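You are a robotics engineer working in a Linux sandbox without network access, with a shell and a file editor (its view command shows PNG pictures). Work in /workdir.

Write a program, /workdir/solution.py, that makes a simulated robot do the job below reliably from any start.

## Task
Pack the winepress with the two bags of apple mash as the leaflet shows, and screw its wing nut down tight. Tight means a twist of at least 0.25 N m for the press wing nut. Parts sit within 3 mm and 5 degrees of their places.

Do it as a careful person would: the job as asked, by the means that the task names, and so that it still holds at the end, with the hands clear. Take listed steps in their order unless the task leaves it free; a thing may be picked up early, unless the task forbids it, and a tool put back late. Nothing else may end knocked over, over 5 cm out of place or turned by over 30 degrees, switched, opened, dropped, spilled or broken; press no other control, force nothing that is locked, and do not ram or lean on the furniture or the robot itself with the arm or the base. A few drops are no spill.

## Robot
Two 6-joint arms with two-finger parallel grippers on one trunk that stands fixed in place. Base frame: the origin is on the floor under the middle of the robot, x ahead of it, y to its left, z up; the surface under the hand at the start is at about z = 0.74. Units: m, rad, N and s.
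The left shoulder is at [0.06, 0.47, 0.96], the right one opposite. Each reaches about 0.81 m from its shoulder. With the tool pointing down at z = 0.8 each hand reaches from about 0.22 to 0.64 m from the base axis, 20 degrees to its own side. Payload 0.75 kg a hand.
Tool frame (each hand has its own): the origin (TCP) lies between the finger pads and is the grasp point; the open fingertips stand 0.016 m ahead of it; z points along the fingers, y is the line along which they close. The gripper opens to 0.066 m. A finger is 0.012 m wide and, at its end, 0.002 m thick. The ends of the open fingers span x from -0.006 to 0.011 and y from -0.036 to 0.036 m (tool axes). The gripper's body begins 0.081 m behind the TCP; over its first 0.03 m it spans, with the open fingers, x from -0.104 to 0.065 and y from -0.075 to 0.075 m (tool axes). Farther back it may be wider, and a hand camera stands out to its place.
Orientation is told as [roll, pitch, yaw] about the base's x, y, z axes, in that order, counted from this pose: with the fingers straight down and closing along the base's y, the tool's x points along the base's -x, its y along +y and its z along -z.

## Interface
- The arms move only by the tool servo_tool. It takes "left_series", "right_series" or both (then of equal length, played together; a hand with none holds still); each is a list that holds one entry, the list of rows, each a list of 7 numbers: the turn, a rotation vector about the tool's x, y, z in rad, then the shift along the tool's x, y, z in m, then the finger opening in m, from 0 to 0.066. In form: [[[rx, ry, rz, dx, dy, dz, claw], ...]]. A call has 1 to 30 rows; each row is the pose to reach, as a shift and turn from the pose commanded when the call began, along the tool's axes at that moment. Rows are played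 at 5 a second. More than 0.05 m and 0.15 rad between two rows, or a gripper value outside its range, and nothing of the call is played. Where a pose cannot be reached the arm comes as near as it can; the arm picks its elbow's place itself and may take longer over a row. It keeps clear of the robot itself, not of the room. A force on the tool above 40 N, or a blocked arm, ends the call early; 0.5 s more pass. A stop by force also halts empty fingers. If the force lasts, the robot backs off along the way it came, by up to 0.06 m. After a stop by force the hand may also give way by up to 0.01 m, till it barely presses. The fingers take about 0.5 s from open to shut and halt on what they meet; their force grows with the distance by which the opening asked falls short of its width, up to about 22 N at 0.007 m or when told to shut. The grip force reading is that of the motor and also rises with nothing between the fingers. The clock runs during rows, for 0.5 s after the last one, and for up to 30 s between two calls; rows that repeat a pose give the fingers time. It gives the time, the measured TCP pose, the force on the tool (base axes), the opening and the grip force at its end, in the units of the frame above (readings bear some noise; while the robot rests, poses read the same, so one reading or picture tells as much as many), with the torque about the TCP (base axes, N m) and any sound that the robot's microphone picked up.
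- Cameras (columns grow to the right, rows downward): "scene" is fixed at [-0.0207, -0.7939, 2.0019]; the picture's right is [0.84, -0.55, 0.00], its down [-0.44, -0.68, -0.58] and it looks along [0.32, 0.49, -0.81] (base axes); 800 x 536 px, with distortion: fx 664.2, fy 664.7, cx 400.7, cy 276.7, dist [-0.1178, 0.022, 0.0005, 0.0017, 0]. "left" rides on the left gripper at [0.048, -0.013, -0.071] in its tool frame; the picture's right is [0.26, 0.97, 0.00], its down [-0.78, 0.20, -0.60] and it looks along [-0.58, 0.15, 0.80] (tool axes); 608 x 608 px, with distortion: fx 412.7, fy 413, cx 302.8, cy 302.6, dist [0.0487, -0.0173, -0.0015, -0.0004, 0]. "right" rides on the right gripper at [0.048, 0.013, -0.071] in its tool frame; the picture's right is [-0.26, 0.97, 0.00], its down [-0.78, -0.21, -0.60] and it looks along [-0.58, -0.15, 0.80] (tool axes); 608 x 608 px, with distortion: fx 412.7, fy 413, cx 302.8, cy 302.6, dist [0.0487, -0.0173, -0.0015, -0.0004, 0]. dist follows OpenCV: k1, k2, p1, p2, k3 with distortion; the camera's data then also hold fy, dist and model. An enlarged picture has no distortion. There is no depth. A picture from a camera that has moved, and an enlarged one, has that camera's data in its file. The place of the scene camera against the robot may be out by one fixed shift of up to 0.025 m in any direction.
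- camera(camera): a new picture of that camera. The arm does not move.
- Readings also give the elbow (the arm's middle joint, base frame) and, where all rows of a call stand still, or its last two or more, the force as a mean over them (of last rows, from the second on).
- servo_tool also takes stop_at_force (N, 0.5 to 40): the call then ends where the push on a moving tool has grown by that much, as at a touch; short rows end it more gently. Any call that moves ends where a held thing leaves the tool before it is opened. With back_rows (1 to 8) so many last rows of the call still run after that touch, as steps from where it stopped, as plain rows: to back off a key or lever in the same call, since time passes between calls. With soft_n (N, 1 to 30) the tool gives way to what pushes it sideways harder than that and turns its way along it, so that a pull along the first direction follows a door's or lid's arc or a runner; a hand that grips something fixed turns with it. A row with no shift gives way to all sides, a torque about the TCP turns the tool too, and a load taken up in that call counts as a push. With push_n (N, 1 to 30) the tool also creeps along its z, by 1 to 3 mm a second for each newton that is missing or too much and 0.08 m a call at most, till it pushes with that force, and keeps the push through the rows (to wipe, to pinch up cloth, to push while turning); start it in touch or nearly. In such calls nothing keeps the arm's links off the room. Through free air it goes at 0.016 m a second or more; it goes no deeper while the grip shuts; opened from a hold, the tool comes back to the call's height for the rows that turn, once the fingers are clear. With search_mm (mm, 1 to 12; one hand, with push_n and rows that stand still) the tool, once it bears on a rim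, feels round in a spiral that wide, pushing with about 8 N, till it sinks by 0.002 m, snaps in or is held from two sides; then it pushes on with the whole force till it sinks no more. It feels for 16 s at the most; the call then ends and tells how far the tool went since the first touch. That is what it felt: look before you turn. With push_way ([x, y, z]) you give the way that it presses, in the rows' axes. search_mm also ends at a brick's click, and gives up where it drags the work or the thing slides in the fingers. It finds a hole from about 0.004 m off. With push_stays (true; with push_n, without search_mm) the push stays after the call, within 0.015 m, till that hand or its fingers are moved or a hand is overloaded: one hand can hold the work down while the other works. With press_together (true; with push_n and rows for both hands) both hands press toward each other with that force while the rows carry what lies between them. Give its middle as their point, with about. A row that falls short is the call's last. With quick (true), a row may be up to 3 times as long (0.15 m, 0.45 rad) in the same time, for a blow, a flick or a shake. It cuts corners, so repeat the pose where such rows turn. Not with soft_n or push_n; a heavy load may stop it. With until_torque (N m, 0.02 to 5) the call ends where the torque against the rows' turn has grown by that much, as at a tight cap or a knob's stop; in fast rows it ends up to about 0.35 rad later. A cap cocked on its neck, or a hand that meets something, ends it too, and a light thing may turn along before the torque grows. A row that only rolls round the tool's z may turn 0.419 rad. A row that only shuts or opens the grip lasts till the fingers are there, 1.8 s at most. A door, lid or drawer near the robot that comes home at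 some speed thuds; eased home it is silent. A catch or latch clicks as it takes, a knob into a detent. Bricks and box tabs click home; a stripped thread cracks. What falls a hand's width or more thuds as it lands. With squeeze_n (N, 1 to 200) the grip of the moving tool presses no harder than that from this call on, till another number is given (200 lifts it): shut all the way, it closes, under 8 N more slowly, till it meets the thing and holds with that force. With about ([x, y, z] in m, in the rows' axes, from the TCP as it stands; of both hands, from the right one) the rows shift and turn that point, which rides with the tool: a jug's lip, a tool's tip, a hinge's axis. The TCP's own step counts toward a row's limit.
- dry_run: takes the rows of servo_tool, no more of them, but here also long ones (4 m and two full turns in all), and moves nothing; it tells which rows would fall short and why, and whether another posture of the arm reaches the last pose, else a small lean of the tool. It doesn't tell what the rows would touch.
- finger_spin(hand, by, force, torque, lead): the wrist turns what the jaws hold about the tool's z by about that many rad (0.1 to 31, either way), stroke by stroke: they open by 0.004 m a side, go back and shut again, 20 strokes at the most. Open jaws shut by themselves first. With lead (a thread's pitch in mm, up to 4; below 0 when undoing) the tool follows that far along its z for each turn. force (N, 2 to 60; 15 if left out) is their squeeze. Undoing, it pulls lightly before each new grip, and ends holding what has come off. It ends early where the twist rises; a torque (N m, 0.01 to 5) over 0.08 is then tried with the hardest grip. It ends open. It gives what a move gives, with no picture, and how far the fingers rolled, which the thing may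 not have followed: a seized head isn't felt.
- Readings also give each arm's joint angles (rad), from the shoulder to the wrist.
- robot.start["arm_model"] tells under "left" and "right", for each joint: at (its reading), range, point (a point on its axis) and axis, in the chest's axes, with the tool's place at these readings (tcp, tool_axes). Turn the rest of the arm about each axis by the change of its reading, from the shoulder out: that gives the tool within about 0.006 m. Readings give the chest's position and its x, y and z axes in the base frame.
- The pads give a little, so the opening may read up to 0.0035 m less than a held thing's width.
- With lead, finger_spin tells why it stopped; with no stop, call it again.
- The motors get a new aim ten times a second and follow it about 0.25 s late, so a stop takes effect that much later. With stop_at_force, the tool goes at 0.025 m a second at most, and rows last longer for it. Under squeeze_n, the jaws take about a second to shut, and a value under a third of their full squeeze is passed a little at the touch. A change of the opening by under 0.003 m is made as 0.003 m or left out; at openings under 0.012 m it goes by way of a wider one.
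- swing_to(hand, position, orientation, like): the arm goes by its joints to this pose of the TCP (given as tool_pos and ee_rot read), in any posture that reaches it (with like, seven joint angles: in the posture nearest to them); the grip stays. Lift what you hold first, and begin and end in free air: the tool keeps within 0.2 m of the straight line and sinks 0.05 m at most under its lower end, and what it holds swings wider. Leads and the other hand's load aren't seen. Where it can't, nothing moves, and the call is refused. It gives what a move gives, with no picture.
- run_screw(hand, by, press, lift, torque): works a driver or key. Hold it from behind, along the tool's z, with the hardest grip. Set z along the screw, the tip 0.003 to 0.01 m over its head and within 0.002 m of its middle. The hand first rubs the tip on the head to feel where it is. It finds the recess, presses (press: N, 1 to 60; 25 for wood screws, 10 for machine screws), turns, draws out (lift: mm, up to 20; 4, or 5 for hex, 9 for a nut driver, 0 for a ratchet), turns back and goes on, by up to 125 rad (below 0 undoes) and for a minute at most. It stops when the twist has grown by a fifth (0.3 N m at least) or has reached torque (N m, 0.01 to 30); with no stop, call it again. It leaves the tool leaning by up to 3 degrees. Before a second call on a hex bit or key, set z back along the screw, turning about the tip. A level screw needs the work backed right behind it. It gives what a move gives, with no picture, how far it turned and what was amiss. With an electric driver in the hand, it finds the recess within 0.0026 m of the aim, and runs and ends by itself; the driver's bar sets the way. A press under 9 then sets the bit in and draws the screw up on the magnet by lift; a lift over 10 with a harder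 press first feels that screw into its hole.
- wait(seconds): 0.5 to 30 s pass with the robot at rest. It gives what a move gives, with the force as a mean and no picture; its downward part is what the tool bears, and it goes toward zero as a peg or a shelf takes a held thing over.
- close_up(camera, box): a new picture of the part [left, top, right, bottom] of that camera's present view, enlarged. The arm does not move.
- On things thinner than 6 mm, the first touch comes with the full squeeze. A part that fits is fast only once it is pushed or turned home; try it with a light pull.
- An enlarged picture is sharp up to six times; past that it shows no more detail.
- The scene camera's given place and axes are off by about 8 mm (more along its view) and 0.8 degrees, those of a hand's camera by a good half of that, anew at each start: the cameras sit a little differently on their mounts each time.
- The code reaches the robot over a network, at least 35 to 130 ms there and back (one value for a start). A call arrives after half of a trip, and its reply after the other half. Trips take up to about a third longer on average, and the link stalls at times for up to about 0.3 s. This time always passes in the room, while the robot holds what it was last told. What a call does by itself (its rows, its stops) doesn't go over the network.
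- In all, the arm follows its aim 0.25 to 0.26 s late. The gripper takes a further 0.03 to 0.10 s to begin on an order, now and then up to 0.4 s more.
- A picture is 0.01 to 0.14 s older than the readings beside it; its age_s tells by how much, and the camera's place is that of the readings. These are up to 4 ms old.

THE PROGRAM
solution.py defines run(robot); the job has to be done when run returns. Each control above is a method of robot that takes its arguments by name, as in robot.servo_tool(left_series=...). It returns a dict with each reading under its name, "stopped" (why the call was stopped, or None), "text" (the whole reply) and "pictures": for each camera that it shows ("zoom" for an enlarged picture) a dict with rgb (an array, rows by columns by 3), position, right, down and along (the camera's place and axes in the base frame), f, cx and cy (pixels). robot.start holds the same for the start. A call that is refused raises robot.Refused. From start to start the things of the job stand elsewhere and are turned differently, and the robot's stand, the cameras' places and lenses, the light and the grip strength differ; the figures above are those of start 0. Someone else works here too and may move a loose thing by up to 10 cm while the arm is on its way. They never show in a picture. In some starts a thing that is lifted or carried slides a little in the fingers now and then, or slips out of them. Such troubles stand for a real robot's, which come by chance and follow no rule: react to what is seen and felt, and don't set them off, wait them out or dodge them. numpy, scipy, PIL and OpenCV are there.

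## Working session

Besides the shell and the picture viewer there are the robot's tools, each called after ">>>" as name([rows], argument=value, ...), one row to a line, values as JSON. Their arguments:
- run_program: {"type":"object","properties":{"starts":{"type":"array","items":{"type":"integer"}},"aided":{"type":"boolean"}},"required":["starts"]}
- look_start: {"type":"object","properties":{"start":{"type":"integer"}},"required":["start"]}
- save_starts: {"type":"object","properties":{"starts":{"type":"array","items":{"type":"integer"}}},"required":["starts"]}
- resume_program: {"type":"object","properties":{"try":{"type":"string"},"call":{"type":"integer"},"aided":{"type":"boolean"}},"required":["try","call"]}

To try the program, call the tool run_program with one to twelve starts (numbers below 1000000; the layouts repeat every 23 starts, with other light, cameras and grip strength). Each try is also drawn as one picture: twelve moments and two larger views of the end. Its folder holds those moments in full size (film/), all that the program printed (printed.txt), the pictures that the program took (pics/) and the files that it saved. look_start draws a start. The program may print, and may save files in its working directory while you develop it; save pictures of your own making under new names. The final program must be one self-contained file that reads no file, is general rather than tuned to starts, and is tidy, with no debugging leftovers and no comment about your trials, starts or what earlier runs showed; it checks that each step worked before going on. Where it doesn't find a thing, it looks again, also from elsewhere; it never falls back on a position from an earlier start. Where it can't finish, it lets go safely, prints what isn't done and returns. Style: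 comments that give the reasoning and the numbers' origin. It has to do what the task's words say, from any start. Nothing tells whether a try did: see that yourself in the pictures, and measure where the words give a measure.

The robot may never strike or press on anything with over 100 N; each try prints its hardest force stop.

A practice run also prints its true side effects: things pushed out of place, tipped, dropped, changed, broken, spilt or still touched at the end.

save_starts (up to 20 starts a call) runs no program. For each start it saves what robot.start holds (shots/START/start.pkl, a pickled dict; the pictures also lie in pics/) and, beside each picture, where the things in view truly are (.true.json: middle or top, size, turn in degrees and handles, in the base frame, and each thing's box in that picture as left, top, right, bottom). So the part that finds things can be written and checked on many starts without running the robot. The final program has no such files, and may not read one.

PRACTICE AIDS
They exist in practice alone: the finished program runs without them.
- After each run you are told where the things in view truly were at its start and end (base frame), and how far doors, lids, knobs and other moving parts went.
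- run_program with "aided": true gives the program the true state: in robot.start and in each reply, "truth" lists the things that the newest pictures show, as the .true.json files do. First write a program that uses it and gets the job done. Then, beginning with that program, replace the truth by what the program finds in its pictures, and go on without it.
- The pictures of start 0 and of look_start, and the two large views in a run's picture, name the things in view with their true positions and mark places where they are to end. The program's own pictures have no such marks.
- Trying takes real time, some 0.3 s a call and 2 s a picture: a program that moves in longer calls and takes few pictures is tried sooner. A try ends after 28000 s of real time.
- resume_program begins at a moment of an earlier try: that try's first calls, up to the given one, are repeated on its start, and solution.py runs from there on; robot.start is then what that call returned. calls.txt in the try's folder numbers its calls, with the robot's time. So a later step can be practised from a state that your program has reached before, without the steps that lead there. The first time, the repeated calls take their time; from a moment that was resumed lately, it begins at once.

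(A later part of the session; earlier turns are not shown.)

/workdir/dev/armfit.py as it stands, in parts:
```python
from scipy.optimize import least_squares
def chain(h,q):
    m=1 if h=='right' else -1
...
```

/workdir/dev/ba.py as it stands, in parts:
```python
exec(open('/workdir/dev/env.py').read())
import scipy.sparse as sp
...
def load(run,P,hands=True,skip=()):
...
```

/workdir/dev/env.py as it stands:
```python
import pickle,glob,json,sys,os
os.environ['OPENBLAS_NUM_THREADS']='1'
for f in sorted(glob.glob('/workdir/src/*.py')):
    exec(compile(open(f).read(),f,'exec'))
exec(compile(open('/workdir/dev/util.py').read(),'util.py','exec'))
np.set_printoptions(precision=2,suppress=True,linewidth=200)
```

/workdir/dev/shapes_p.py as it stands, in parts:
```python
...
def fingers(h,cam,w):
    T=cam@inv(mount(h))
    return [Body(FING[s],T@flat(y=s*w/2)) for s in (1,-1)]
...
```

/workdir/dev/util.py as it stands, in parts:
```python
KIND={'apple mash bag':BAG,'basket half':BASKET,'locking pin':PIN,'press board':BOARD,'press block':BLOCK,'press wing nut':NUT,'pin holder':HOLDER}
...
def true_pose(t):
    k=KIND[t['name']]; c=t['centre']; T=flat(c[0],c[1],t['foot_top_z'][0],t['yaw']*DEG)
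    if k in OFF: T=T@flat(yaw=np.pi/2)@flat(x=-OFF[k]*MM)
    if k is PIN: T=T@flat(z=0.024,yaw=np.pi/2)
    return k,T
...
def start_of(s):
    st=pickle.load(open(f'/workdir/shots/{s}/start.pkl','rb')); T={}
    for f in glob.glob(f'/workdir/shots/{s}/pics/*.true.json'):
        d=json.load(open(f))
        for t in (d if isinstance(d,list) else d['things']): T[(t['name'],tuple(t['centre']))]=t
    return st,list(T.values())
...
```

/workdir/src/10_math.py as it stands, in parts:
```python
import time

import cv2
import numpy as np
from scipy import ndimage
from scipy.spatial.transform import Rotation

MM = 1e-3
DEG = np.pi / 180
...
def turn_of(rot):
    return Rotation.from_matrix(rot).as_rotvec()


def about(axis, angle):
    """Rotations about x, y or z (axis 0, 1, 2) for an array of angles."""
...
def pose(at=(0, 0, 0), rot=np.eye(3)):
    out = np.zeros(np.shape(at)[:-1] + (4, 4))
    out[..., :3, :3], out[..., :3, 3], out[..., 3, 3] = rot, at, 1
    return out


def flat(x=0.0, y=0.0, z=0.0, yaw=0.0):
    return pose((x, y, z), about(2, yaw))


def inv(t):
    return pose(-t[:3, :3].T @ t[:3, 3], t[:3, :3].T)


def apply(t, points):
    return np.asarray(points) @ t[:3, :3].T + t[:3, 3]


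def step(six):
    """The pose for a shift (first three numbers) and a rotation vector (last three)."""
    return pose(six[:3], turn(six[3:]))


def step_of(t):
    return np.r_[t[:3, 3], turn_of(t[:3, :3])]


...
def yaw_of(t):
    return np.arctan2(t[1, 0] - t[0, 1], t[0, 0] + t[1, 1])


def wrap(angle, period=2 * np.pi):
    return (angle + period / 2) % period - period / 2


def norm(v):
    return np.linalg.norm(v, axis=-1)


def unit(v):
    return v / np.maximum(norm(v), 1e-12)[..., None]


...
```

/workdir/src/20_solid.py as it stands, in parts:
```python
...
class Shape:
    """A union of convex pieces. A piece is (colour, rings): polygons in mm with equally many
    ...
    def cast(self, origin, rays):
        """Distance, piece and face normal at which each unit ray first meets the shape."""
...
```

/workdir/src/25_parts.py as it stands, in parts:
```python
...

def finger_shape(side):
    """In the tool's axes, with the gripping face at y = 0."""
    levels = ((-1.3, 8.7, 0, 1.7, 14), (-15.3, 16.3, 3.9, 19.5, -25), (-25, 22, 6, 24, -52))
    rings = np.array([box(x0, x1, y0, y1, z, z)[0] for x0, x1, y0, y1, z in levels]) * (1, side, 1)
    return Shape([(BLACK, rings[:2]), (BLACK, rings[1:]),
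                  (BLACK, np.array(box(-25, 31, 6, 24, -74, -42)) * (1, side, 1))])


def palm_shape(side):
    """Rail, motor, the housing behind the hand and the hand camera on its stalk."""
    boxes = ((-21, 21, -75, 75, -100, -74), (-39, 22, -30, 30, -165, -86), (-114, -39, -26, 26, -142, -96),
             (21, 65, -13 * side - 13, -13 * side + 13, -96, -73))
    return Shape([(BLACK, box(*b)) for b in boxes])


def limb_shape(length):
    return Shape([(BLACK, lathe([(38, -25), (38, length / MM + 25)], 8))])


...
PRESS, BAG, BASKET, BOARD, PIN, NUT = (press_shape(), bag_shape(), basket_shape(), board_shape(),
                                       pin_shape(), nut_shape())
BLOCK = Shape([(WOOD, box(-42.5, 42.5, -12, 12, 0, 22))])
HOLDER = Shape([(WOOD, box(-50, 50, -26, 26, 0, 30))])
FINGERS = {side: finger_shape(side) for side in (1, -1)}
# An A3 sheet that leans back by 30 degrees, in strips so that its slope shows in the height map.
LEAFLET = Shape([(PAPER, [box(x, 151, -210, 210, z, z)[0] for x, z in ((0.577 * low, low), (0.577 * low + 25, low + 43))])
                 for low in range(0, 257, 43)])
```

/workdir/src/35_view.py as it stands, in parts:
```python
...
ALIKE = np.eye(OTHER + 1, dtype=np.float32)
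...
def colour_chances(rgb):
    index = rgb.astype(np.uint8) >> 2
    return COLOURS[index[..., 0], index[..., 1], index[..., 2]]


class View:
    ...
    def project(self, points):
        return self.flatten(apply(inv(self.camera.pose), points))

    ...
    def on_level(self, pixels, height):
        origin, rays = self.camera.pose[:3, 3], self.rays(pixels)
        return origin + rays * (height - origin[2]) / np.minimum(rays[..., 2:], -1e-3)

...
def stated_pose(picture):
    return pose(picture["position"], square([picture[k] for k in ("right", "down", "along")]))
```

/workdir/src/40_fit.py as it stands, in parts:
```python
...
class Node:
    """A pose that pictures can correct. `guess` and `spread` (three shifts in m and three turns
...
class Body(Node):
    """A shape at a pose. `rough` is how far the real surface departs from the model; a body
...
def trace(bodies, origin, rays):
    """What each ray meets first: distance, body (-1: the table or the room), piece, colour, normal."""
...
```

```bash
cd /workdir; cat > src/50_arm.py <<'E'


# ---------------------------------------------------------------- the arms

# Link lengths, the upper arm's kink and the joints' ranges (less a margin), from robot.start["arm_model"].
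# The wrist's pitch is kept from straight, where its two rolls could not be told apart.
UPPER, FORE, HAND, KINK = 0.30594, 0.3, 0.2, 0.1974
LOWEST = np.array([-2.9, -1.7, 0.62, -2.6, 0.22, -2.98])
HIGHEST = np.array([2.9, 1.17, 2.95, 2.6, 2.12, 2.98])
WIDE_OPEN = 0.066
COUNT = 0.00153                     # one step of a joint's encoder, rad


class Trouble(Exception):
    """A step did not work out; the caller may try it again."""


def forward(q):
    """Elbow, wrist and tool pose, counted from the shoulder, for joint angles [..., 6]."""
    waist = about(2, q[..., 0])
    elbow = UPPER * (waist @ about(1, q[..., 1] + KINK))[..., 2]
    fore = waist @ about(1, q[..., 1] + q[..., 2])
    wrist = elbow + FORE * fore[..., 2]
    rot = fore @ about(2, q[..., 3]) @ about(1, q[..., 4]) @ about(2, q[..., 5])
    return elbow, wrist, pose(wrist + HAND * rot[..., 2], rot)


def inverse(tool):
    """The joint angles for tool poses; a pose out of reach gives a straight elbow."""
    x, y, z = np.moveaxis(tool[..., :3, 3] - HAND * tool[..., :3, 2], -1, 0)
    bend = np.arccos(np.clip((x * x + y * y + z * z - UPPER ** 2 - FORE ** 2) / (2 * UPPER * FORE), -1, 1))
    waist = np.arctan2(y, x)
    lean = np.arctan2(np.hypot(x, y), z) - np.arctan2(FORE * np.sin(bend), UPPER + FORE * np.cos(bend))
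    m = about(1, -lean - bend) @ about(2, -waist) @ tool[..., :3, :3]
    return np.stack([waist, lean - KINK, bend + KINK, np.arctan2(m[..., 1, 2], m[..., 0, 2]),
                     np.arccos(np.clip(m[..., 2, 2], -1, 1)), np.arctan2(m[..., 2, 1], -m[..., 2, 0])], -1)


def reachable(q):
    return ((q > LOWEST) & (q < HIGHEST)).all(-1)


def strides(q):
    """The steps between postures, each as a share of what one row may move."""
    tool = forward(q)[2]
    cosine = ((tool[1:, :3, :3] * tool[:-1, :3, :3]).sum((1, 2)) - 1) / 2
    return np.maximum(norm(np.diff(tool[:, :3, 3], axis=0)) / 0.05, np.arccos(np.clip(cosine, -1, 1)) / 0.15)


def between(path, spacing):
    """The path through joint space, filled in so that no joint steps farther than `spacing`."""
    legs = [np.linspace(a, b, int(abs(b - a).max() / spacing) + 2)[1:] for a, b in zip(path, path[1:])]
    return np.vstack([path[:1], *legs])


class Arm:
    """One arm: where its tool truly is for a reading, and how to get it to a pose despite friction.
    Joint angles are kept as read, mirrored for the left arm so that one model serves both."""

    def __init__(self, robot, name):
        self.robot, self.name, self.side = robot, name, 1 if name == "left" else -1
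        self.mirror = np.array([-self.side, 1, 1] * 2) ** 1
        self.mirror[5] = -self.side
        self.shoulder = pose((0.06, 0.47 * self.side, 0.96))
        self.read(robot.start)
        stated = Rotation.from_euler("xyz", robot.start[name + "_ee_rot"]).as_matrix() @ np.diag([-1, 1, -1])
        self.given_mount = inv(pose(robot.start[name + "_tool_pos"], stated)) @ stated_pose(robot.start["pictures"][name])
        # What the readings get wrong: six joint offsets, the pose of the base, that of the camera.
        self.errors, self.sightings = np.zeros(18), []
        self.fix = np.eye(4)                # what the latest picture adds to that, good only nearby
        self.opening, self.load, self.grip = WIDE_OPEN, None, np.eye(4)
        self.goal, self.way, self.learnt = self.q.copy(), np.zeros(6), np.zeros((2, 6))
        self.palm, self.sent = palm_shape(self.side), None

    def read(self, reply):
        self.q = np.array(reply[self.name + "_joint angles"])[[0, 1, 3, 4, 5, 6]] * self.mirror
        self.width, self.force = reply[self.name + "_width"], np.array(reply[self.name + "_wrist_force"])

    # -- the calibrated model

    @property
    def base(self):
        return self.fix @ self.shoulder @ step(self.errors[6:12])

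    @property
    def mount(self):
        return self.given_mount @ step(self.errors[12:])

    def tool(self, q=None):
        return self.base @ forward((self.q if q is None else q) + self.errors[:6])[2]

    def joints(self, tool):
        return inverse(inv(self.base) @ tool) - self.errors[:6]

    def calibrate(self, base_guess):
        """Fit the errors to the sightings: (reading, camera pose, information), where a sighting
        without a reading is that of the camera against its own fingers."""
        spread = np.r_[[0.05] * 6, 0.03, 0.03, 0.004, 0.006, 0.006, 0.03, [0.007] * 3, [0.012] * 3]
        floor = np.diag(np.r_[[0.5 * MM] * 3, [0.1 * DEG] * 3] ** 2)
        roots = [np.linalg.inv(np.linalg.cholesky(np.linalg.inv(information + np.eye(6)) + floor))
                 for _, _, information in self.sightings]

        def misses(e):
            base, mount = self.shoulder @ step(e[6:12]), self.given_mount @ step(e[12:])
            rows = [root @ step_of(inv(seen) @ (mount if q is None else base @ forward(q + e[:6])[2] @ mount))
                    for (q, seen, _), root in zip(self.sightings, roots)]
            return np.concatenate(rows + [(e - np.r_[np.zeros(6), base_guess, np.zeros(6)]) / spread])

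        self.errors = least_squares(misses, self.errors, x_scale=spread, loss="soft_l1", f_scale=2.0).x
        self.fix = np.eye(4)
        return norm(misses(self.errors)[:-18].reshape(-1, 6))

    def bodies(self, own_view=False):
        """What of this arm may stand between a camera and a thing."""
        tool = self.tool()
        parts = [Body(FAT_FINGERS[side], tool @ flat(y=side * self.width / 2)) for side in (1, -1)]
        if not own_view:
            elbow, wrist, _ = forward(self.q + self.errors[:6])
            chain = apply(self.base, [(0, 0, -0.2), (0, 0, 0), elbow, wrist])
            for a, b in zip(chain, [*chain[1:], apply(tool, (0, 0, -0.13))]):
                axis = unit(b - a)
                across = unit(np.cross(axis, (0.6, 0.8, 0.01)))
                parts.append(Body(limb_shape(round(norm(b - a), 2)), pose(a, np.c_[across, np.cross(axis, across), axis])))
            parts.append(Body(self.palm, tool))
        return parts

    # -- moving

    def lead(self, q, way):
        """How far the command has to run ahead of joints that move the given way (-1 or 1 each).
        Sag and friction were measured by stepping the joints to and fro; at the shoulder both
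        grow with the weight's moment. What a move shows beyond that is kept in `learnt`."""
        elbow, wrist, _ = forward(q)
        moment = 6.7 * UPPER * np.sin(q[1] + KINK) + 10.9 * np.hypot(*wrist[:2])
        sag = np.array([0, 0.002 + 0.0032 * moment, 0.0055, 0, 0, 0])
        friction = np.array([0.003, 0.005 + 0.0011 * moment, 0.008, 0.003, 0.004, 0.003])
        return way * friction - sag + self.learnt[(way > 0).astype(int), np.arange(6)]

    def anchor(self):
        """Rows count from the commanded pose, which is not told at the start or after a stop.
        A swing to where the arm already is makes it known."""
        self.goal, self.way = self.q.copy(), np.zeros(6)
        self.learnt[:] = 0
        aim = self.q + self.lead(self.q, self.way)
        self.sent = self.shoulder @ forward(aim)[2]
        angles = Rotation.from_matrix(self.sent[:3, :3] @ np.diag([-1, 1, -1])).as_euler("xyz")
        try:
            self.read(self.robot.swing_to(hand=self.name, position=self.sent[:3, 3].tolist(), orientation=angles.tolist(),
                                          like=np.insert(aim * self.mirror, 2, 0).tolist()))
            self.anchored = True
        except self.robot.Refused:
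            self.anchored = False

    def play(self, tools, **options):
        """Send commanded poses as rows. Returns why the robot stopped, if it did."""
        for first in range(0, len(tools), 30):
            rows = [np.r_[np.roll(step_of(inv(self.sent) @ t), 3), self.opening].tolist() for t in tools[first:first + 30]]
            reply = self.robot.servo_tool(**{self.name + "_series": [rows]}, **options)
            self.read(reply)
            self.sent = tools[first:first + 30][-1]
            if reply["stopped"]:
                self.goal, self.way, self.anchored = self.q.copy(), np.zeros(6), False
                self.sent = self.shoulder @ forward(self.q + self.lead(self.q, self.way))[2]
                return reply["stopped"]
        return None

    def follow(self, path, pace=0.8, free=True):
        """Run through joint waypoints, easing in and out. `pace` is a share of the top speed; a
        move that is not `free` may end in touch, so its end says nothing about friction."""
        fine = between(np.vstack([self.goal, path]), 0.02)
        run = np.r_[0, np.cumsum(strides(fine) + 1e-9)]
        count = int(run[-1] / pace + 2 * min(run[-1] / pace, 1)) + 1
        speeds = np.minimum(np.minimum(np.arange(count) + 1, count - np.arange(count)), 3)
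        stations = np.stack([np.interp(np.cumsum(speeds) / speeds.sum() * run[-1], run, joint) for joint in fine.T], 1)
        aims, turned_at, before = [inverse(inv(self.shoulder) @ self.sent)], self.q.copy(), self.q
        self.learnt *= np.exp(-run[-1] / 20)
        for q in stations:
            going = abs(q - turned_at) > 0.6 * COUNT
            self.way, turned_at = np.where(going, np.sign(q - turned_at), self.way), np.where(going, q, turned_at)
            aim = q + self.lead(q, self.way)
            aims += list(np.linspace(aims[-1], aim, int(strides(np.array([aims[-1], aim]))[0] / 0.92) + 2)[1:])
        stopped = self.play(self.shoulder @ forward(np.array(aims[1:] + aims[-1:]))[2])
        if stopped:
            raise Trouble(f"the {self.name} arm was stopped: {stopped}")
        self.goal = stations[-1]
        short = self.goal - self.q
        if free:
            moved, row = abs(self.q - before) > 1.5 * COUNT, (self.way > 0).astype(int)
            self.learnt[row, np.arange(6)] += np.clip(short, -0.01, 0.01)
            self.learnt[1 - row, np.arange(6)] += 0.5 * moved * np.clip(short, -0.01, 0.01)
            self.learnt = np.clip(self.learnt, -0.025, 0.025)
            if abs(short).max() > 0.08:
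                raise Trouble(f"the {self.name} arm fell short of its goal")

    def line(self, end, start=None):
        """Joint waypoints for a straight move of the tool, or None if it can't be made."""
        start = self.tool(self.goal) if start is None else start
        shift, swing = end[:3, 3] - start[:3, 3], turn_of(end[:3, :3] @ start[:3, :3].T)
        shares = np.linspace(0, 1, int(max(norm(shift) / 0.01, norm(swing) / 0.05)) + 2)[:, None]
        path = self.joints(pose(start[:3, 3] + shares * shift, Rotation.from_rotvec(shares * swing).as_matrix() @ start[:3, :3]))
        loose = ((path > LOWEST - 0.1 * (np.arange(6) != 5) - 0.05) & (path < HIGHEST + 0.04)).all()
        return path if loose and abs(np.diff(path, axis=0)).max() < 0.5 else None

    def slide_to(self, end, pace=0.3, within=None, free=True):
        """Move the tool straight to a pose and, if asked, creep on till it reads `within` of it."""
        path = self.line(end)
        if path is None:
            raise Trouble(f"the {self.name} arm can't reach there")
        self.follow(path[1:], pace, free)
        for _ in range(4 if within else 0):
            miss = step_of(inv(end) @ self.tool())
            if norm(miss[:3]) + 0.04 * norm(miss[3:]) < within:
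                break
            self.follow(path[-1:], pace)

    def set_fingers(self, opening, **options):
        self.opening = float(np.clip(opening, 0, WIDE_OPEN))
        self.play(np.array([self.sent] * 3), **options)
E
python3 - <<'E'
s=open('/workdir/src/10_math.py').read()
s=s.replace("import time\n\n","from functools import lru_cache\n\n").replace("from scipy.spatial.transform import Rotation","from scipy.optimize import least_squares\nfrom scipy.spatial.transform import Rotation")
open('/workdir/src/10_math.py','w').write(s)
s=open('/workdir/src/50_arm.py').read()
s=s.replace('''        self.mirror = np.array([-self.side, 1, 1] * 2) ** 1
        self.mirror[5] = -self.side
''','''        self.mirror = np.array([-self.side, 1, 1, -self.side, 1, -self.side])
''')
open('/workdir/src/50_arm.py','w').write(s)
s=open('/workdir/src/25_parts.py').read()
s=s.replace('''def finger_shape(side):
    """In the tool's axes, with the gripping face at y = 0."""''','''def finger_shape(side, fat=0.0):
    """In the tool's axes, with the gripping face at y = 0, and fatter all round if asked."""''')
s=s.replace("box(x0, x1, y0, y1, z, z)[0] for x0, x1, y0, y1, z in levels]) * (1, side, 1)","box(x0 - fat, x1 + fat, y0 - fat, y1 + fat, z + fat, 0)[0]\n                      for x0, x1, y0, y1, z in levels]) * (1, side, 1)")
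s=s.replace("def limb_shape","@lru_cache\ndef limb_shape")
s=s.replace("FINGERS = {side: finger_shape(side) for side in (1, -1)}","FINGERS, FAT_FINGERS = ({side: finger_shape(side, fat) for side in (1, -1)} for fat in (0.0, 1.2))")
open('/workdir/src/25_parts.py','w').write(s)
s=open('/workdir/dev/env.py').read().replace("import pickle,","import time,pickle,")
open('/workdir/dev/env.py','w').write(s)
E
cat > tools/build.py <<'E'
"""build.py [dev file ...]: concatenates src/*.py (and development hooks) into solution.py"""
import glob,sys
open('/workdir/solution.py','w').write(''.join(open(f).read() for f in sorted(glob.glob('/workdir/src/*.py'))+sys.argv[1:]))
E
cat > dev/exp_tuck.py <<'E'

import pickle
def run(robot):
    arms=[Arm(robot,n) for n in ('left','right')]
    for a in arms:
        a.anchor(); print(a.anchored,(a.goal-a.q).round(3))
        q=a.joints(pose((0.15,0.25*a.side,1.06),about(2,-a.side*1.18)@np.diag([-1,1,-1])))
        a.follow([q]); print(q.round(2),((q-a.q)*1e3).round(1))
    P=[robot.camera(camera='scene')['pictures']['scene']]
    for box in ([0,0,410,275],[390,0,800,275],[0,261,410,536],[390,261,800,536]): P.append(robot.close_up(camera='scene',box=box)['pictures']['zoom'])
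    F={}
    for a in arms:
        F[a.name]=[]
        for w in (0.066,0.02):
            a.set_fingers(w); F[a.name].append((a.width,dict(robot.camera(camera=a.name)['pictures'][a.name])))
    pickle.dump(([dict(p) for p in P],[a.q for a in arms],F,[a.given_mount for a in arms]),open('tuck.pkl','wb'))
E
python3 tools/build.py dev/exp_tuck.py; python3 -c "import solution"
```

```text
(no output)
```

>>> run_program(starts=[0,2,3,5,7,12,15,18])

```text
start 0: the program ran to its end; ended at 14 s after 17 calls; force stops 0; side effects: none; picture: runs/011_start0/film.png
truly, at the start (base frame, m): apple mash bag middle [0.354, 0.063, 0.774], turned 133.0 degrees; basket half middle [0.536, 0.263, 0.785], turned 139.0 degrees; locking pin middle [0.407, -0.336, 0.768], turned -101.0 degrees; press board middle [0.366, 0.344, 0.755], turned -150.0 degrees; press block middle [0.33, -0.373, 0.751], turned -104.0 degrees; press block middle [0.508, -0.301, 0.751], turned -154.0 degrees; apple mash bag middle [0.468, 0.05, 0.774], turned 68.0 degrees; basket half middle [0.691, -0.431, 0.785], turned 94.0 degrees; locking pin middle [0.397, -0.387, 0.768], turned -101.0 degrees; press board middle [0.358, 0.204, 0.755], turned 5.0 degrees; press block middle [0.582, -0.215, 0.751], turned -136.0 degrees; press block middle [0.686, -0.282, 0.751], turned 172.0 degrees; press wing nut middle [0.341, -0.118, 0.757], turned -118.0 degrees; pin holder middle [0.402, -0.361, 0.755], turned -101.0 degrees
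truly, at the end (base frame, m): apple mash bag middle [0.354, 0.063, 0.774], turned 133.0 degrees; basket half middle [0.536, 0.263, 0.785], turned 139.0 degrees; locking pin middle [0.407, -0.336, 0.768], turned -101.0 degrees; press board middle [0.366, 0.344, 0.755], turned -150.0 degrees; press block middle [0.33, -0.373, 0.751], turned -104.0 degrees; press block middle [0.508, -0.301, 0.751], turned -154.0 degrees; apple mash bag middle [0.468, 0.05, 0.774], turned 68.0 degrees; basket half middle [0.691, -0.431, 0.785], turned 94.0 degrees; locking pin middle [0.397, -0.387, 0.768], turned -101.0 degrees; press board middle [0.358, 0.204, 0.755], turned 5.0 degrees; press block middle [0.582, -0.215, 0.751], turned -136.0 degrees; press block middle [0.686, -0.282, 0.751], turned 172.0 degrees; press wing nut middle [0.341, -0.118, 0.757], turned -118.0 degrees; pin holder middle [0.402, -0.361, 0.755], turned -101.0 degrees
True [0.    0.    0.    0.001 0.    0.   ]
[-1.18 -0.4   1.97  0.    1.57 -0.  ] [ 2.5 -1.5 -2.3 -5.  -0.6  2.5]
True [ 0.     0.     0.004  0.    -0.005  0.   ]
[ 1.18 -0.4   1.97  0.    1.57  0.  ] [-6.5 -1.5 -2.3  3.   1.4 -4.5]

start 2: the program ran to its end; ended at 14 s after 17 calls; force stops 0; side effects: none; picture: runs/011_start2/film.png
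truly, at the start (base frame, m): apple mash bag middle [0.369, 0.16, 0.774], turned 29.0 degrees; basket half middle [0.498, 0.112, 0.785], turned -101.0 degrees; locking pin middle [0.343, -0.222, 0.768], turned -129.0 degrees; press board middle [0.326, 0.361, 0.755], turned 140.0 degrees; press block middle [0.509, -0.498, 0.751], turned 20.0 degrees; press block middle [0.444, -0.412, 0.751], turned -107.0 degrees; apple mash bag middle [0.296, -0.098, 0.774], turned 75.0 degrees; basket half middle [0.585, -0.157, 0.785], turned 86.0 degrees; locking pin middle [0.31, -0.262, 0.768], turned -129.0 degrees; press board middle [0.538, 0.361, 0.755], turned 130.0 degrees; press block middle [0.309, -0.393, 0.751], turned -65.0 degrees; press block middle [0.621, -0.412, 0.751], turned 55.0 degrees; press wing nut middle [0.573, -0.297, 0.757], turned -176.0 degrees; pin holder middle [0.327, -0.242, 0.755], turned -129.0 degrees
truly, at the end (base frame, m): apple mash bag middle [0.369, 0.16, 0.774], turned 29.0 degrees; basket half middle [0.498, 0.112, 0.785], turned -101.0 degrees; locking pin middle [0.343, -0.222, 0.768], turned -129.0 degrees; press board middle [0.326, 0.361, 0.755], turned 140.0 degrees; press block middle [0.509, -0.498, 0.751], turned 20.0 degrees; press block middle [0.444, -0.412, 0.751], turned -107.0 degrees; apple mash bag middle [0.296, -0.098, 0.774], turned 75.0 degrees; basket half middle [0.585, -0.157, 0.785], turned 86.0 degrees; locking pin middle [0.31, -0.262, 0.768], turned -129.0 degrees; press board middle [0.538, 0.361, 0.755], turned 130.0 degrees; press block middle [0.309, -0.393, 0.751], turned -65.0 degrees; press block middle [0.621, -0.412, 0.751], turned 55.0 degrees; press wing nut middle [0.573, -0.297,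 0.757], turned -176.0 degrees; pin holder middle [0.327, -0.242, 0.755], turned -129.0 degrees
True [ 0.002  0.     0.    -0.002  0.     0.   ]
[-1.18 -0.4   1.97  0.    1.57 -0.  ] [-2.5 -1.5  2.7  3.  -1.6  0.5]
True [ 0.     0.     0.     0.002 -0.001  0.   ]
[ 1.18 -0.4   1.97  0.    1.57  0.  ] [ 4.5 -1.5 -0.3 -2.  -0.6  2.5]

start 3: the program ran to its end; ended at 14 s after 17 calls; force stops 0; side effects: none; picture: runs/011_start3/film.png
truly, at the start (base frame, m): apple mash bag middle [0.602, 0.038, 0.774], turned 142.0 degrees; basket half middle [0.687, 0.254, 0.785], turned -19.0 degrees; locking pin middle [0.381, -0.305, 0.768], turned -72.0 degrees; press board middle [0.45, 0.258, 0.755], turned 169.0 degrees; press block middle [0.306, -0.361, 0.751], turned 86.0 degrees; press block middle [0.509, -0.523, 0.751], turned -176.0 degrees; apple mash bag middle [0.348, -0.115, 0.774], turned 72.0 degrees; basket half middle [0.609, -0.215, 0.785], turned -91.0 degrees; locking pin middle [0.397, -0.355, 0.768], turned -72.0 degrees; press board middle [0.372, 0.089, 0.755], turned 74.0 degrees; press block middle [0.42, -0.464, 0.751], turned 175.0 degrees; press block middle [0.654, -0.386, 0.751], turned -112.0 degrees; press wing nut middle [0.507, -0.305, 0.757], turned -98.0 degrees; pin holder middle [0.389, -0.33, 0.755], turned -72.0 degrees
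truly, at the end (base frame, m): apple mash bag middle [0.602, 0.038, 0.774], turned 142.0 degrees; basket half middle [0.687, 0.254, 0.785], turned -19.0 degrees; locking pin middle [0.381, -0.305, 0.768], turned -72.0 degrees; press board middle [0.45, 0.258, 0.755], turned 169.0 degrees; press block middle [0.306, -0.361, 0.751], turned 86.0 degrees; press block middle [0.509, -0.523, 0.751], turned -176.0 degrees; apple mash bag middle [0.348, -0.115, 0.774], turned 72.0 degrees; basket half middle [0.609, -0.215, 0.785], turned -91.0 degrees; locking pin middle [0.397, -0.355, 0.768], turned -72.0 degrees; press board middle [0.372, 0.089, 0.755], turned 74.0 degrees; press block middle [0.42, -0.464, 0.751], turned 175.0 degrees; press block middle [0.654, -0.386, 0.751], turned -112.0 degrees; press wing nut middle [0.507, -0.305, 0.757], turned -98.0 degrees; pin holder middle [0.389, -0.33, 0.755], turned -72.0 degrees
True [ 0.     0.002  0.     0.    -0.001  0.   ]
[-1.18 -0.4   1.97  0.    1.57 -0.  ] [ 0.5  5.5 -5.3  2.   1.4  0.5]
True [ 0.     0.    -0.002  0.     0.     0.   ]
[ 1.18 -0.4   1.97  0.    1.57  0.  ] [-4.5  0.5 -4.3  2.   1.4 -4.5]

start 5: the program ran to its end; ended at 14 s after 17 calls; force stops 0; side effects: none; picture: runs/011_start5/film.png
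truly, at the start (base frame, m): apple mash bag middle [0.393, 0.115, 0.774], turned -157.0 degrees; basket half middle [0.508, 0.254, 0.785], turned 29.0 degrees; locking pin middle [0.342, -0.1, 0.768], turned -81.0 degrees; press board middle [0.351, 0.393, 0.755], turned 140.0 degrees; press block middle [0.323, -0.421, 0.751], turned -102.0 degrees; press block middle [0.407, -0.398, 0.751], turned 16.0 degrees; apple mash bag middle [0.34, 0.214, 0.774], turned 166.0 degrees; basket half middle [0.622, -0.002, 0.785], turned -97.0 degrees; locking pin middle [0.35, -0.151, 0.768], turned -81.0 degrees; press board middle [0.646, 0.406, 0.755], turned 113.0 degrees; press block middle [0.443, -0.288, 0.751], turned 180.0 degrees; press block middle [0.563, -0.431, 0.751], turned 127.0 degrees; press wing nut middle [0.729, -0.328, 0.757], turned 75.0 degrees; pin holder middle [0.346, -0.125, 0.755], turned -81.0 degrees
truly, at the end (base frame, m): apple mash bag middle [0.393, 0.115, 0.774], turned -157.0 degrees; basket half middle [0.508, 0.254, 0.785], turned 29.0 degrees; locking pin middle [0.342, -0.1, 0.768], turned -81.0 degrees; press board middle [0.351, 0.393, 0.755], turned 140.0 degrees; press block middle [0.323, -0.421, 0.751], turned -102.0 degrees; press block middle [0.407, -0.398, 0.751], turned 16.0 degrees; apple mash bag middle [0.34, 0.214, 0.774], turned 166.0 degrees; basket half middle [0.622, -0.002, 0.785], turned -97.0 degrees; locking pin middle [0.35, -0.151, 0.768], turned -81.0 degrees; press board middle [0.646, 0.406, 0.755], turned 113.0 degrees; press block middle [0.443, -0.288, 0.751], turned 180.0 degrees; press block middle [0.563, -0.431, 0.751], turned 127.0 degrees; press wing nut middle [0.729, -0.328, 0.757],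 turned 75.0 degrees; pin holder middle [0.346, -0.125, 0.755], turned -81.0 degrees
True [0. 0. 0. 0. 0. 0.]
[-1.18 -0.4   1.97  0.    1.57 -0.  ] [-6.5  2.5 -4.3  2.  -0.6 -5.5]
True [ 0.    -0.002  0.006  0.    -0.005  0.   ]
[ 1.18 -0.4   1.97  0.    1.57  0.  ] [ 6.5  0.5 -4.3  2.   1.4  5.5]

start 7: the program ran to its end; ended at 14 s after 17 calls; force stops 0; side effects: none; picture: runs/011_start7/film.png
truly, at the start (base frame, m): apple mash bag middle [0.316, -0.009, 0.774], turned 1.0 degrees; basket half middle [0.571, 0.132, 0.785], turned 164.0 degrees; locking pin middle [0.315, -0.27, 0.768], turned -113.0 degrees; press board middle [0.413, 0.328, 0.755], turned -90.0 degrees; press block middle [0.335, -0.614, 0.751], turned -105.0 degrees; press block middle [0.538, -0.604, 0.751], turned -43.0 degrees; apple mash bag middle [0.393, 0.055, 0.774], turned 180.0 degrees; basket half middle [0.575, -0.293, 0.785], turned 41.0 degrees; locking pin middle [0.295, -0.318, 0.768], turned -113.0 degrees; press board middle [0.343, 0.167, 0.755], turned 143.0 degrees; press block middle [0.297, -0.476, 0.751], turned 157.0 degrees; press block middle [0.597, -0.505, 0.751], turned 139.0 degrees; press wing nut middle [0.429, -0.354, 0.757], turned -85.0 degrees; pin holder middle [0.305, -0.294, 0.755], turned -113.0 degrees
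truly, at the end (base frame, m): apple mash bag middle [0.316, -0.009, 0.774], turned 1.0 degrees; basket half middle [0.571, 0.132, 0.785], turned 164.0 degrees; locking pin middle [0.315, -0.27, 0.768], turned -113.0 degrees; press board middle [0.413, 0.328, 0.755], turned -90.0 degrees; press block middle [0.335, -0.614, 0.751], turned -105.0 degrees; press block middle [0.538, -0.604, 0.751], turned -43.0 degrees; apple mash bag middle [0.393, 0.055, 0.774], turned 180.0 degrees; basket half middle [0.575, -0.293, 0.785], turned 41.0 degrees; locking pin middle [0.295, -0.318, 0.768], turned -113.0 degrees; press board middle [0.343, 0.167, 0.755], turned 143.0 degrees; press block middle [0.297, -0.476, 0.751], turned 157.0 degrees; press block middle [0.597, -0.505, 0.751], turned 139.0 degrees; press wing nut middle [0.429, -0.354, 0.757], turned -85.0 degrees; pin holder middle [0.305, -0.294, 0.755], turned -113.0 degrees
True [0. 0. 0. 0. 0. 0.]
[-1.18 -0.4   1.97  0.    1.57 -0.  ] [ 4.5 -2.5 -0.3 -2.  -3.6  4.5]
True [0. 0. 0. 0. 0. 0.]
[ 1.18 -0.4   1.97  0.    1.57  0.  ] [ 4.5  0.5 -0.3  0.  -0.6  7.5]

start 12: the program ran to its end; ended at 14 s after 17 calls; force stops 0; side effects: none; picture: runs/011_start12/film.png
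truly, at the start (base frame, m): apple mash bag middle [0.381, 0.069, 0.774], turned 90.0 degrees; basket half middle [0.675, 0.107, 0.785], turned -5.0 degrees; locking pin middle [0.357, -0.267, 0.768], turned -73.0 degrees; press board middle [0.395, 0.286, 0.755], turned -131.0 degrees; press block middle [0.512, -0.443, 0.751], turned -7.0 degrees; press block middle [0.471, -0.312, 0.751], turned 164.0 degrees; apple mash bag middle [0.494, 0.059, 0.774], turned -30.0 degrees; basket half middle [0.597, -0.187, 0.785], turned 69.0 degrees; locking pin middle [0.372, -0.316, 0.768], turned -73.0 degrees; press board middle [0.637, 0.207, 0.755], turned 24.0 degrees; press block middle [0.548, -0.531, 0.751], turned -150.0 degrees; press block middle [0.582, -0.336, 0.751], turned -140.0 degrees; press wing nut middle [0.364, -0.099, 0.757], turned 78.0 degrees; pin holder middle [0.364, -0.291, 0.755], turned -73.0 degrees
truly, at the end (base frame, m): apple mash bag middle [0.381, 0.069, 0.774], turned 90.0 degrees; basket half middle [0.675, 0.107, 0.785], turned -5.0 degrees; locking pin middle [0.357, -0.267, 0.768], turned -73.0 degrees; press board middle [0.395, 0.286, 0.755], turned -131.0 degrees; press block middle [0.512, -0.443, 0.751], turned -7.0 degrees; press block middle [0.471, -0.312, 0.751], turned 164.0 degrees; apple mash bag middle [0.494, 0.059, 0.774], turned -30.0 degrees; basket half middle [0.597, -0.187, 0.785], turned 69.0 degrees; locking pin middle [0.372, -0.316, 0.768], turned -73.0 degrees; press board middle [0.637, 0.207, 0.755], turned 24.0 degrees; press block middle [0.548, -0.531, 0.751], turned -150.0 degrees; press block middle [0.582, -0.336, 0.751], turned -140.0 degrees; press wing nut middle [0.364, -0.099, 0.757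], turned 78.0 degrees; pin holder middle [0.364, -0.291, 0.755], turned -73.0 degrees
True [0.    0.    0.    0.001 0.    0.   ]
[-1.18 -0.4   1.97  0.    1.57 -0.  ] [ 0.5  2.5 -4.3 -3.   3.4 -4.5]
True [ 0.     0.     0.002  0.    -0.003  0.   ]
[ 1.18 -0.4   1.97  0.    1.57  0.  ] [-6.5  4.5 -2.3  2.  -3.6 -6.5]

start 15: the program ran to its end; ended at 14 s after 17 calls; force stops 0; side effects: none; picture: runs/011_start15/film.png
truly, at the start (base frame, m): apple mash bag middle [0.329, -0.179, 0.774], turned 167.0 degrees; basket half middle [0.667, 0.208, 0.785], turned 173.0 degrees; locking pin middle [0.37, -0.257, 0.768], turned -94.0 degrees; press board middle [0.323, 0.157, 0.755], turned 116.0 degrees; press block middle [0.288, -0.359, 0.751], turned 111.0 degrees; press block middle [0.635, -0.453, 0.751], turned -32.0 degrees; apple mash bag middle [0.46, 0.094, 0.774], turned -111.0 degrees; basket half middle [0.593, -0.058, 0.785], turned 110.0 degrees; locking pin middle [0.366, -0.309, 0.768], turned -94.0 degrees; press board middle [0.507, 0.218, 0.755], turned 3.0 degrees; press block middle [0.39, -0.476, 0.751], turned 89.0 degrees; press block middle [0.549, -0.56, 0.751], turned 93.0 degrees; press wing nut middle [0.477, -0.239, 0.757], turned -96.0 degrees; pin holder middle [0.368, -0.283, 0.755], turned -94.0 degrees
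truly, at the end (base frame, m): apple mash bag middle [0.329, -0.179, 0.774], turned 167.0 degrees; basket half middle [0.667, 0.208, 0.785], turned 173.0 degrees; locking pin middle [0.37, -0.257, 0.768], turned -94.0 degrees; press board middle [0.323, 0.157, 0.755], turned 116.0 degrees; press block middle [0.288, -0.359, 0.751], turned 111.0 degrees; press block middle [0.635, -0.453, 0.751], turned -32.0 degrees; apple mash bag middle [0.46, 0.094, 0.774], turned -111.0 degrees; basket half middle [0.593, -0.058, 0.785], turned 110.0 degrees; locking pin middle [0.366, -0.309, 0.768], turned -94.0 degrees; press board middle [0.507, 0.218, 0.755], turned 3.0 degrees; press block middle [0.39, -0.476, 0.751], turned 89.0 degrees; press block middle [0.549, -0.56, 0.751], turned 93.0 degrees; press wing nut middle [0.477, -0.239, 0.757], turned -96.0 degrees; pin holder middle [0.368, -0.283, 0.755], turned -94.0 degrees
True [ 0.     0.     0.     0.    -0.005  0.   ]
[-1.18 -0.4   1.97  0.    1.57 -0.  ] [-0.5 -4.5  2.7 -2.  -1.6  2.5]
True [ 0.     0.     0.     0.001 -0.002  0.   ]
[ 1.18 -0.4   1.97  0.    1.57  0.  ] [ 2.5  2.5 -0.3  2.  -0.6  2.5]

start 18: the program ran to its end; ended at 14 s after 17 calls; force stops 0; side effects: none; picture: runs/011_start18/film.png
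truly, at the start (base frame, m): apple mash bag middle [0.425, 0.235, 0.774], turned -97.0 degrees; basket half middle [0.553, 0.048, 0.785], turned -169.0 degrees; locking pin middle [0.298, -0.246, 0.768], turned -94.0 degrees; press board middle [0.305, 0.235, 0.755], turned 115.0 degrees; press block middle [0.33, -0.028, 0.751], turned 169.0 degrees; press block middle [0.392, -0.357, 0.751], turned -4.0 degrees; apple mash bag middle [0.403, 0.102, 0.774], turned -98.0 degrees; basket half middle [0.58, -0.231, 0.785], turned 103.0 degrees; locking pin middle [0.294, -0.298, 0.768], turned -94.0 degrees; press board middle [0.46, 0.354, 0.755], turned -160.0 degrees; press block middle [0.363, -0.465, 0.751], turned -107.0 degrees; press block middle [0.591, -0.469, 0.751], turned -114.0 degrees; press wing nut middle [0.441, -0.246, 0.757], turned -117.0 degrees; pin holder middle [0.296, -0.272, 0.755], turned -94.0 degrees
truly, at the end (base frame, m): apple mash bag middle [0.425, 0.235, 0.774], turned -97.0 degrees; basket half middle [0.553, 0.048, 0.785], turned -169.0 degrees; locking pin middle [0.298, -0.246, 0.768], turned -94.0 degrees; press board middle [0.305, 0.235, 0.755], turned 115.0 degrees; press block middle [0.33, -0.028, 0.751], turned 169.0 degrees; press block middle [0.392, -0.357, 0.751], turned -4.0 degrees; apple mash bag middle [0.403, 0.102, 0.774], turned -98.0 degrees; basket half middle [0.58, -0.231, 0.785], turned 103.0 degrees; locking pin middle [0.294, -0.298, 0.768], turned -94.0 degrees; press board middle [0.46, 0.354, 0.755], turned -160.0 degrees; press block middle [0.363, -0.465, 0.751], turned -107.0 degrees; press block middle [0.591, -0.469, 0.751], turned -114.0 degrees; press wing nut middle [0.441, -0.246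, 0.757], turned -117.0 degrees; pin holder middle [0.296, -0.272, 0.755], turned -94.0 degrees
True [ 0.     0.     0.    -0.001  0.     0.   ]
[-1.18 -0.4   1.97  0.    1.57 -0.  ] [ 0.5 -1.5 -0.3 -2.   3.4 -0.5]
True [ 0.     0.     0.004  0.002 -0.004  0.   ]
[ 1.18 -0.4   1.97  0.    1.57  0.  ] [ 0.5  0.5 -0.3 -3.  -1.6  2.5]
```

```bash
cd /workdir; cat >> src/35_view.py <<'E'


def stitched(whole, tiles, camera):
    """One view at twice the size, with enlarged pictures of the same camera pasted in."""
    view = View(whole, camera)
    view.rgb = cv2.resize(view.rgb, None, fx=2, fy=2, interpolation=cv2.INTER_LINEAR)
    view.focal, view.centre, view.size = 2 * view.focal, 2 * view.centre + 0.5, 2 * view.size
    for tile in (View(picture, camera) for picture in tiles):
        scale = view.focal / tile.focal
        cv2.warpAffine(tile.rgb, np.c_[scale * np.eye(2), view.centre - scale * tile.centre], tuple(view.size),
                       view.rgb, borderMode=cv2.BORDER_TRANSPARENT)
    return view
E
cat > src/45_search.py <<'E'


# ---------------------------------------------------------------- finding things anew

class Evidence:
    """What one view says for and against a thing of each colour standing within `area`
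    (x0, x1, y0, y1). What the robot hides, or a known body accounts for, says nothing."""

    def __init__(self, view, known, area):
        self.view, self.area = view, np.array(area)
        origin = view.camera.pose[:3, 3]
        away = norm(np.array([np.mean(area[:2]), np.mean(area[2:]), TABLE]) - origin)
        self.stride = max(int(round(2 * MM * view.focal / away)), 1)
        self.cell = self.stride * away / view.focal
        self.like = np.dstack([shrunk(layer, self.stride) for layer in np.dsplit(colour_chances(view.rgb), 2)]) @ ALIKE
        self.account_for(known)

    def account_for(self, known):
        view, size = self.view, self.like.shape[:2]
        rays = view.rays(cell_middles(size, self.stride).reshape(-1, 2))
        _, body, _, colour, _ = (x.reshape(*size, -1) for x in trace(known + view.hiders, view.camera.pose[:3, 3], rays))
        plain = np.where(colour == PAPER, 1 - self.like[..., GREEN, None], np.take_along_axis(self.like, colour, 2))
        plain = np.where(body >= len(known), 1, np.minimum(1.3 * plain, 1) * (body >= 0))[..., 0]
        self.open = 1 - ndimage.maximum_filter(plain, 3).astype(np.float32)

    def matches(self, shape, period=2 * np.pi, rest=np.eye(4), tries=10):
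        """The best few (score, pose) for a shape that lies on the table the way `rest` says."""
        view, area, colours = self.view, self.area, np.unique(shape.colour)
        coarse = max(int(round(shape.radius / 30 / self.cell)), 1)
        stride, radius = coarse * self.stride, shape.radius / (coarse * self.cell)
        # Inside the outline the right colour counts 1, the bare table -1 and any other thing -0.4;
        # just outside it the table counts 1 and the thing's main colour -1.
        green, own = self.like[..., GREEN], self.like[..., shape.colour[0]]
        layers = [1.4 * self.like[..., c] - 0.6 * green - 0.4 for c in colours] + [green - own]
        layers = shrunk(np.dstack(layers) * self.open[..., None], coarse)
        middle = apply(rest, shape.middle)
        spots = view.on_level(cell_middles(layers.shape[:2], stride), TABLE + middle[2])
        within = ((spots[..., :2] > area[::2]) & (spots[..., :2] < area[1::2])).all(-1)
        crowd = cv2.GaussianBlur(shrunk(own * self.open, coarse) * within, (0, 0), 0.25 * radius)
        peaks = (crowd == ndimage.maximum_filter(crowd, int(0.6 * radius) | 1)) & (crowd > 0.1) & within
        found = []
        for spot in spots[peaks][np.argsort(-crowd[peaks])[:tries]]:
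            yaws = np.arange(0, period, 15 * DEG)
            for reach in (0.7 * radius, 0.15 * radius):
                options = [self.slide(shape, pose(spot, about(2, yaw)) @ pose(-middle) @ rest, layers, stride, int(reach) + 1)
                           + (yaw,) for yaw in yaws]
                score, spot, yaw = max(options, key=lambda option: option[0])
                yaws = yaw + np.linspace(-10, 10, 5) * DEG
            if ((spot[:2] > area[::2]) & (spot[:2] < area[1::2])).all():
                found.append((score, pose(spot, about(2, yaw)) @ pose(-middle) @ rest))
        return sorted(found, key=lambda match: -match[0])

    def slide(self, shape, at, layers, stride, reach):
        """Draw the shape at a pose and slide the drawing over the picture: best score and place."""
        view, centre = self.view, apply(at, shape.middle)
        outline = view.project(apply(at, shape.corners)) / stride
        low, high = np.floor(outline.min(0)).astype(int) - 3, np.ceil(outline.max(0)).astype(int) + 3
        if (high - low).max() > 200:
            return -1.0, centre
        grid = cell_middles((high - low)[::-1], stride) + low * stride
        depth, piece, _ = shape.cast(apply(inv(at), view.camera.pose[:3, 3]), view.rays(grid.reshape(-1, 2)) @ at[:3, :3])
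        labels = np.where(depth < np.inf, shape.colour[piece], -1).reshape(grid.shape[:2])
        inside = labels >= 0
        rim = ndimage.binary_dilation(inside, iterations=3) & ~inside
        drawing = np.dstack([0.6 * (labels == c) / max(inside.sum(), 1) for c in np.unique(shape.colour)]
                            + [0.4 * rim / max(rim.sum(), 1)])
        window = cv2.warpAffine(layers, np.c_[np.eye(2), reach - low], tuple(map(int, high - low + 2 * reach)),
                                flags=cv2.INTER_NEAREST)
        _, score, _, best = cv2.minMaxLoc(cv2.matchTemplate(window, drawing.astype(np.float32), cv2.TM_CCORR))
        return score, view.on_level(view.project(centre) + (np.array(best) - reach) * stride, centre[2])


def shrunk(image, stride):
    rows, columns = (n // stride for n in image.shape[:2])
    return cv2.resize(image[:rows * stride, :columns * stride], (columns, rows), interpolation=cv2.INTER_AREA)


def cell_middles(size, stride):
    return (np.dstack(np.indices(size)[::-1]) + 0.5) * stride - 0.5


def table_area(view):
    """The rectangle (x0, x1, y0, y1) that the green top covers."""
    green = ndimage.binary_opening(shrunk(colour_chances(view.rgb)[..., GREEN], 4) > 0.7, iterations=3)
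    patches, _ = ndimage.label(green)
    sizes = np.bincount(patches.ravel())
    spots = view.on_level(cell_middles(green.shape, 4)[green & (sizes[patches] > 0.03 * green.sum())], TABLE)
    return np.percentile(spots[:, :2], (0.1, 99.9), axis=0).T.ravel()
E
cat >> src/25_parts.py <<'E'
E
cat > /tmp/a.py <<'E'
exec(open('/workdir/dev/env.py').read())
C=pickle.load(open('dev/scenecams.pkl','rb')); PP=pickle.load(open('dev/presses.pkl','rb'))
class R: pass
HP=Shape([(WOOD,box(-50,50,-26,26,0,30))]+[(BLACK,box(x-3.6,x+3.6,-15.8,15.8,30,50)) for x in(26,-26)]); KIND['pin holder']=HP
NM={v:k.split()[-1] for k,v in KIND.items()}; NM[BASKET]='basket'; ims=[]
for s in map(int,sys.argv[1:]):
    st,T=start_of(s); P,Q,F,M=pickle.load(open(f'runs/011_start{s}/tuck.pkl','rb')); r=R(); r.start=st
    v=stitched(P[0],P[1:],Node(C[s]))
    for n,q in zip(('left','right'),Q): a=Arm(r,n); a.q=q; v.hiders+=a.bodies()
    t0=time.time(); area=table_area(v); ev=Evidence(v,[],area); ims.append(cv2.resize(v.rgb[...,::-1],None,fx=.4,fy=.4,interpolation=cv2.INTER_AREA))
    sp,P=ev.matches(PRESS,tries=1)[0]; sl,L=ev.matches(LEAFLET,tries=2)[0]
    print(s,area,'press %.2f'%sp,(P[:2,3]-PP[s])*1e3,'%.0f'%(yaw_of(P)/DEG),'leaflet %.2f'%sl,L[:2,3],'%.0f'%(yaw_of(L)/DEG),'%.1fs'%(time.time()-t0))
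    ev.account_for([Body(PRESS,P),Body(LEAFLET,L)]); TP=[true_pose(t) for t in T if t['name'] in KIND]
    for sh,per,n in ((BAG,2,2),(BASKET,2,2),(BOARD,2,2),(BLOCK,1,4),(HP,1,1),(NUT,1,1)):
        o=[]
        for sc,A in ev.matches(sh,per*np.pi,tries=14)[:n+2]:
            k,B=min(TP,key=lambda t:norm(apply(t[1],t[0].middle)-apply(A,sh.middle))+(t[0] is PIN))
            o.append('%.2f %s'%(sc,'(%.0f %.0f°)'%(norm(A[:2,3]-B[:2,3])*1e3,wrap(yaw_of(A)-yaw_of(B),per*np.pi)/DEG) if k is sh else NM[k]))
        print('   ',NM[sh],'; '.join(o))
    print('   %.1fs'%(time.time()-t0))
cv2.imwrite('v/m.png',tile(ims,2))
E
python3 /tmp/a.py 2 3 15 18
```

```text
2 [ 0.22  0.96 -0.78  0.58] press 0.77 [-1.09  1.62] 0 leaflet 0.48 [ 0.71 -0.02] -5 0.7s
    bag 0.72 (1 1°); 0.66 (2 -0°); 0.29 basket; 0.29 basket
    basket 0.64 (2 1°); 0.51 (1 -1°); 0.25 block; 0.24 block
    board 0.78 (2 -0°); 0.44 basket; 0.44 basket; 0.37 block
    block 0.83 (1 0°); 0.83 (1 2°); 0.81 (2 0°); 0.45 basket; 0.43 bag; 0.42 basket
    holder 0.43 board; 0.42 basket; 0.41 bag
    nut 0.83 (3 1°); 0.12 bag; 0.09 holder
   6.3s
3 [ 0.28  1.02 -0.78  0.58] press 0.77 [ 3.17 -2.48] 0 leaflet 0.52 [ 0.73 -0.16] 5 0.6s
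    bag 0.74 (1 -2°); 0.62 (1 -2°); 0.41 board; 0.39 basket
    basket 0.75 (2 -1°); 0.64 (0 -4°); 0.24 (308 29°); 0.21 board
    board 0.69 (1 1°); 0.62 (1 1°); 0.37 basket; 0.37 basket
    block 0.70 (0 2°); 0.62 (1 1°); 0.54 (1 -1°); 0.52 (2 0°); 0.49 basket; 0.47 board
    holder 0.62 (1 -3°); 0.54 board; 0.47 basket
    nut 0.66 (0 -2°); 0.09 bag; 0.05 holder
   5.7s
15 [ 0.22  0.96 -0.79  0.56] press 0.65 [-0.95 -1.29] 0 leaflet 0.36 [ 0.71 -0.09] 10 0.7s
    bag 0.62 (3 -7°); 0.41 (32 -4°); 0.26 block; 0.22 block
    basket 0.50 (3 -3°); 0.40 (1 -0°); 0.27 block; 0.27 bag
    board 0.77 (1 4°); 0.48 block; 0.48 (4 -3°); 0.47 (2 2°)
    block 0.77 (0 1°); 0.73 (2 2°); 0.69 (1 2°); 0.69 (1 -1°); 0.48 holder; 0.48 holder
    holder 0.52 (3 -1°); 0.36 board; 0.34 board
    nut 0.76 (2 1°); 0.04 holder
   6.9s
18 [ 0.23  0.97 -0.73  0.63] press 0.79 [-0.7  -1.94] 0 leaflet 0.57 [ 0.68 -0.05] -5 0.7s
    bag 0.80 (1 2°); 0.74 (2 3°); 0.41 block; 0.40 block
    basket 0.58 (1 -1°); 0.58 (1 2°); 0.23 board; 0.22 block
    board 0.78 (1 -0°); 0.72 (0 0°); 0.31 basket; 0.29 basket
    block 0.79 (2 -1°); 0.67 (1 -1°); 0.64 (2 2°); 0.64 (2 1°); 0.46 basket; 0.44 basket
    holder 0.69 (1 -1°); 0.49 board; 0.46 board
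    nut 0.80 (1 2°); 0.07 basket; 0.07 holder
   6.5s
```

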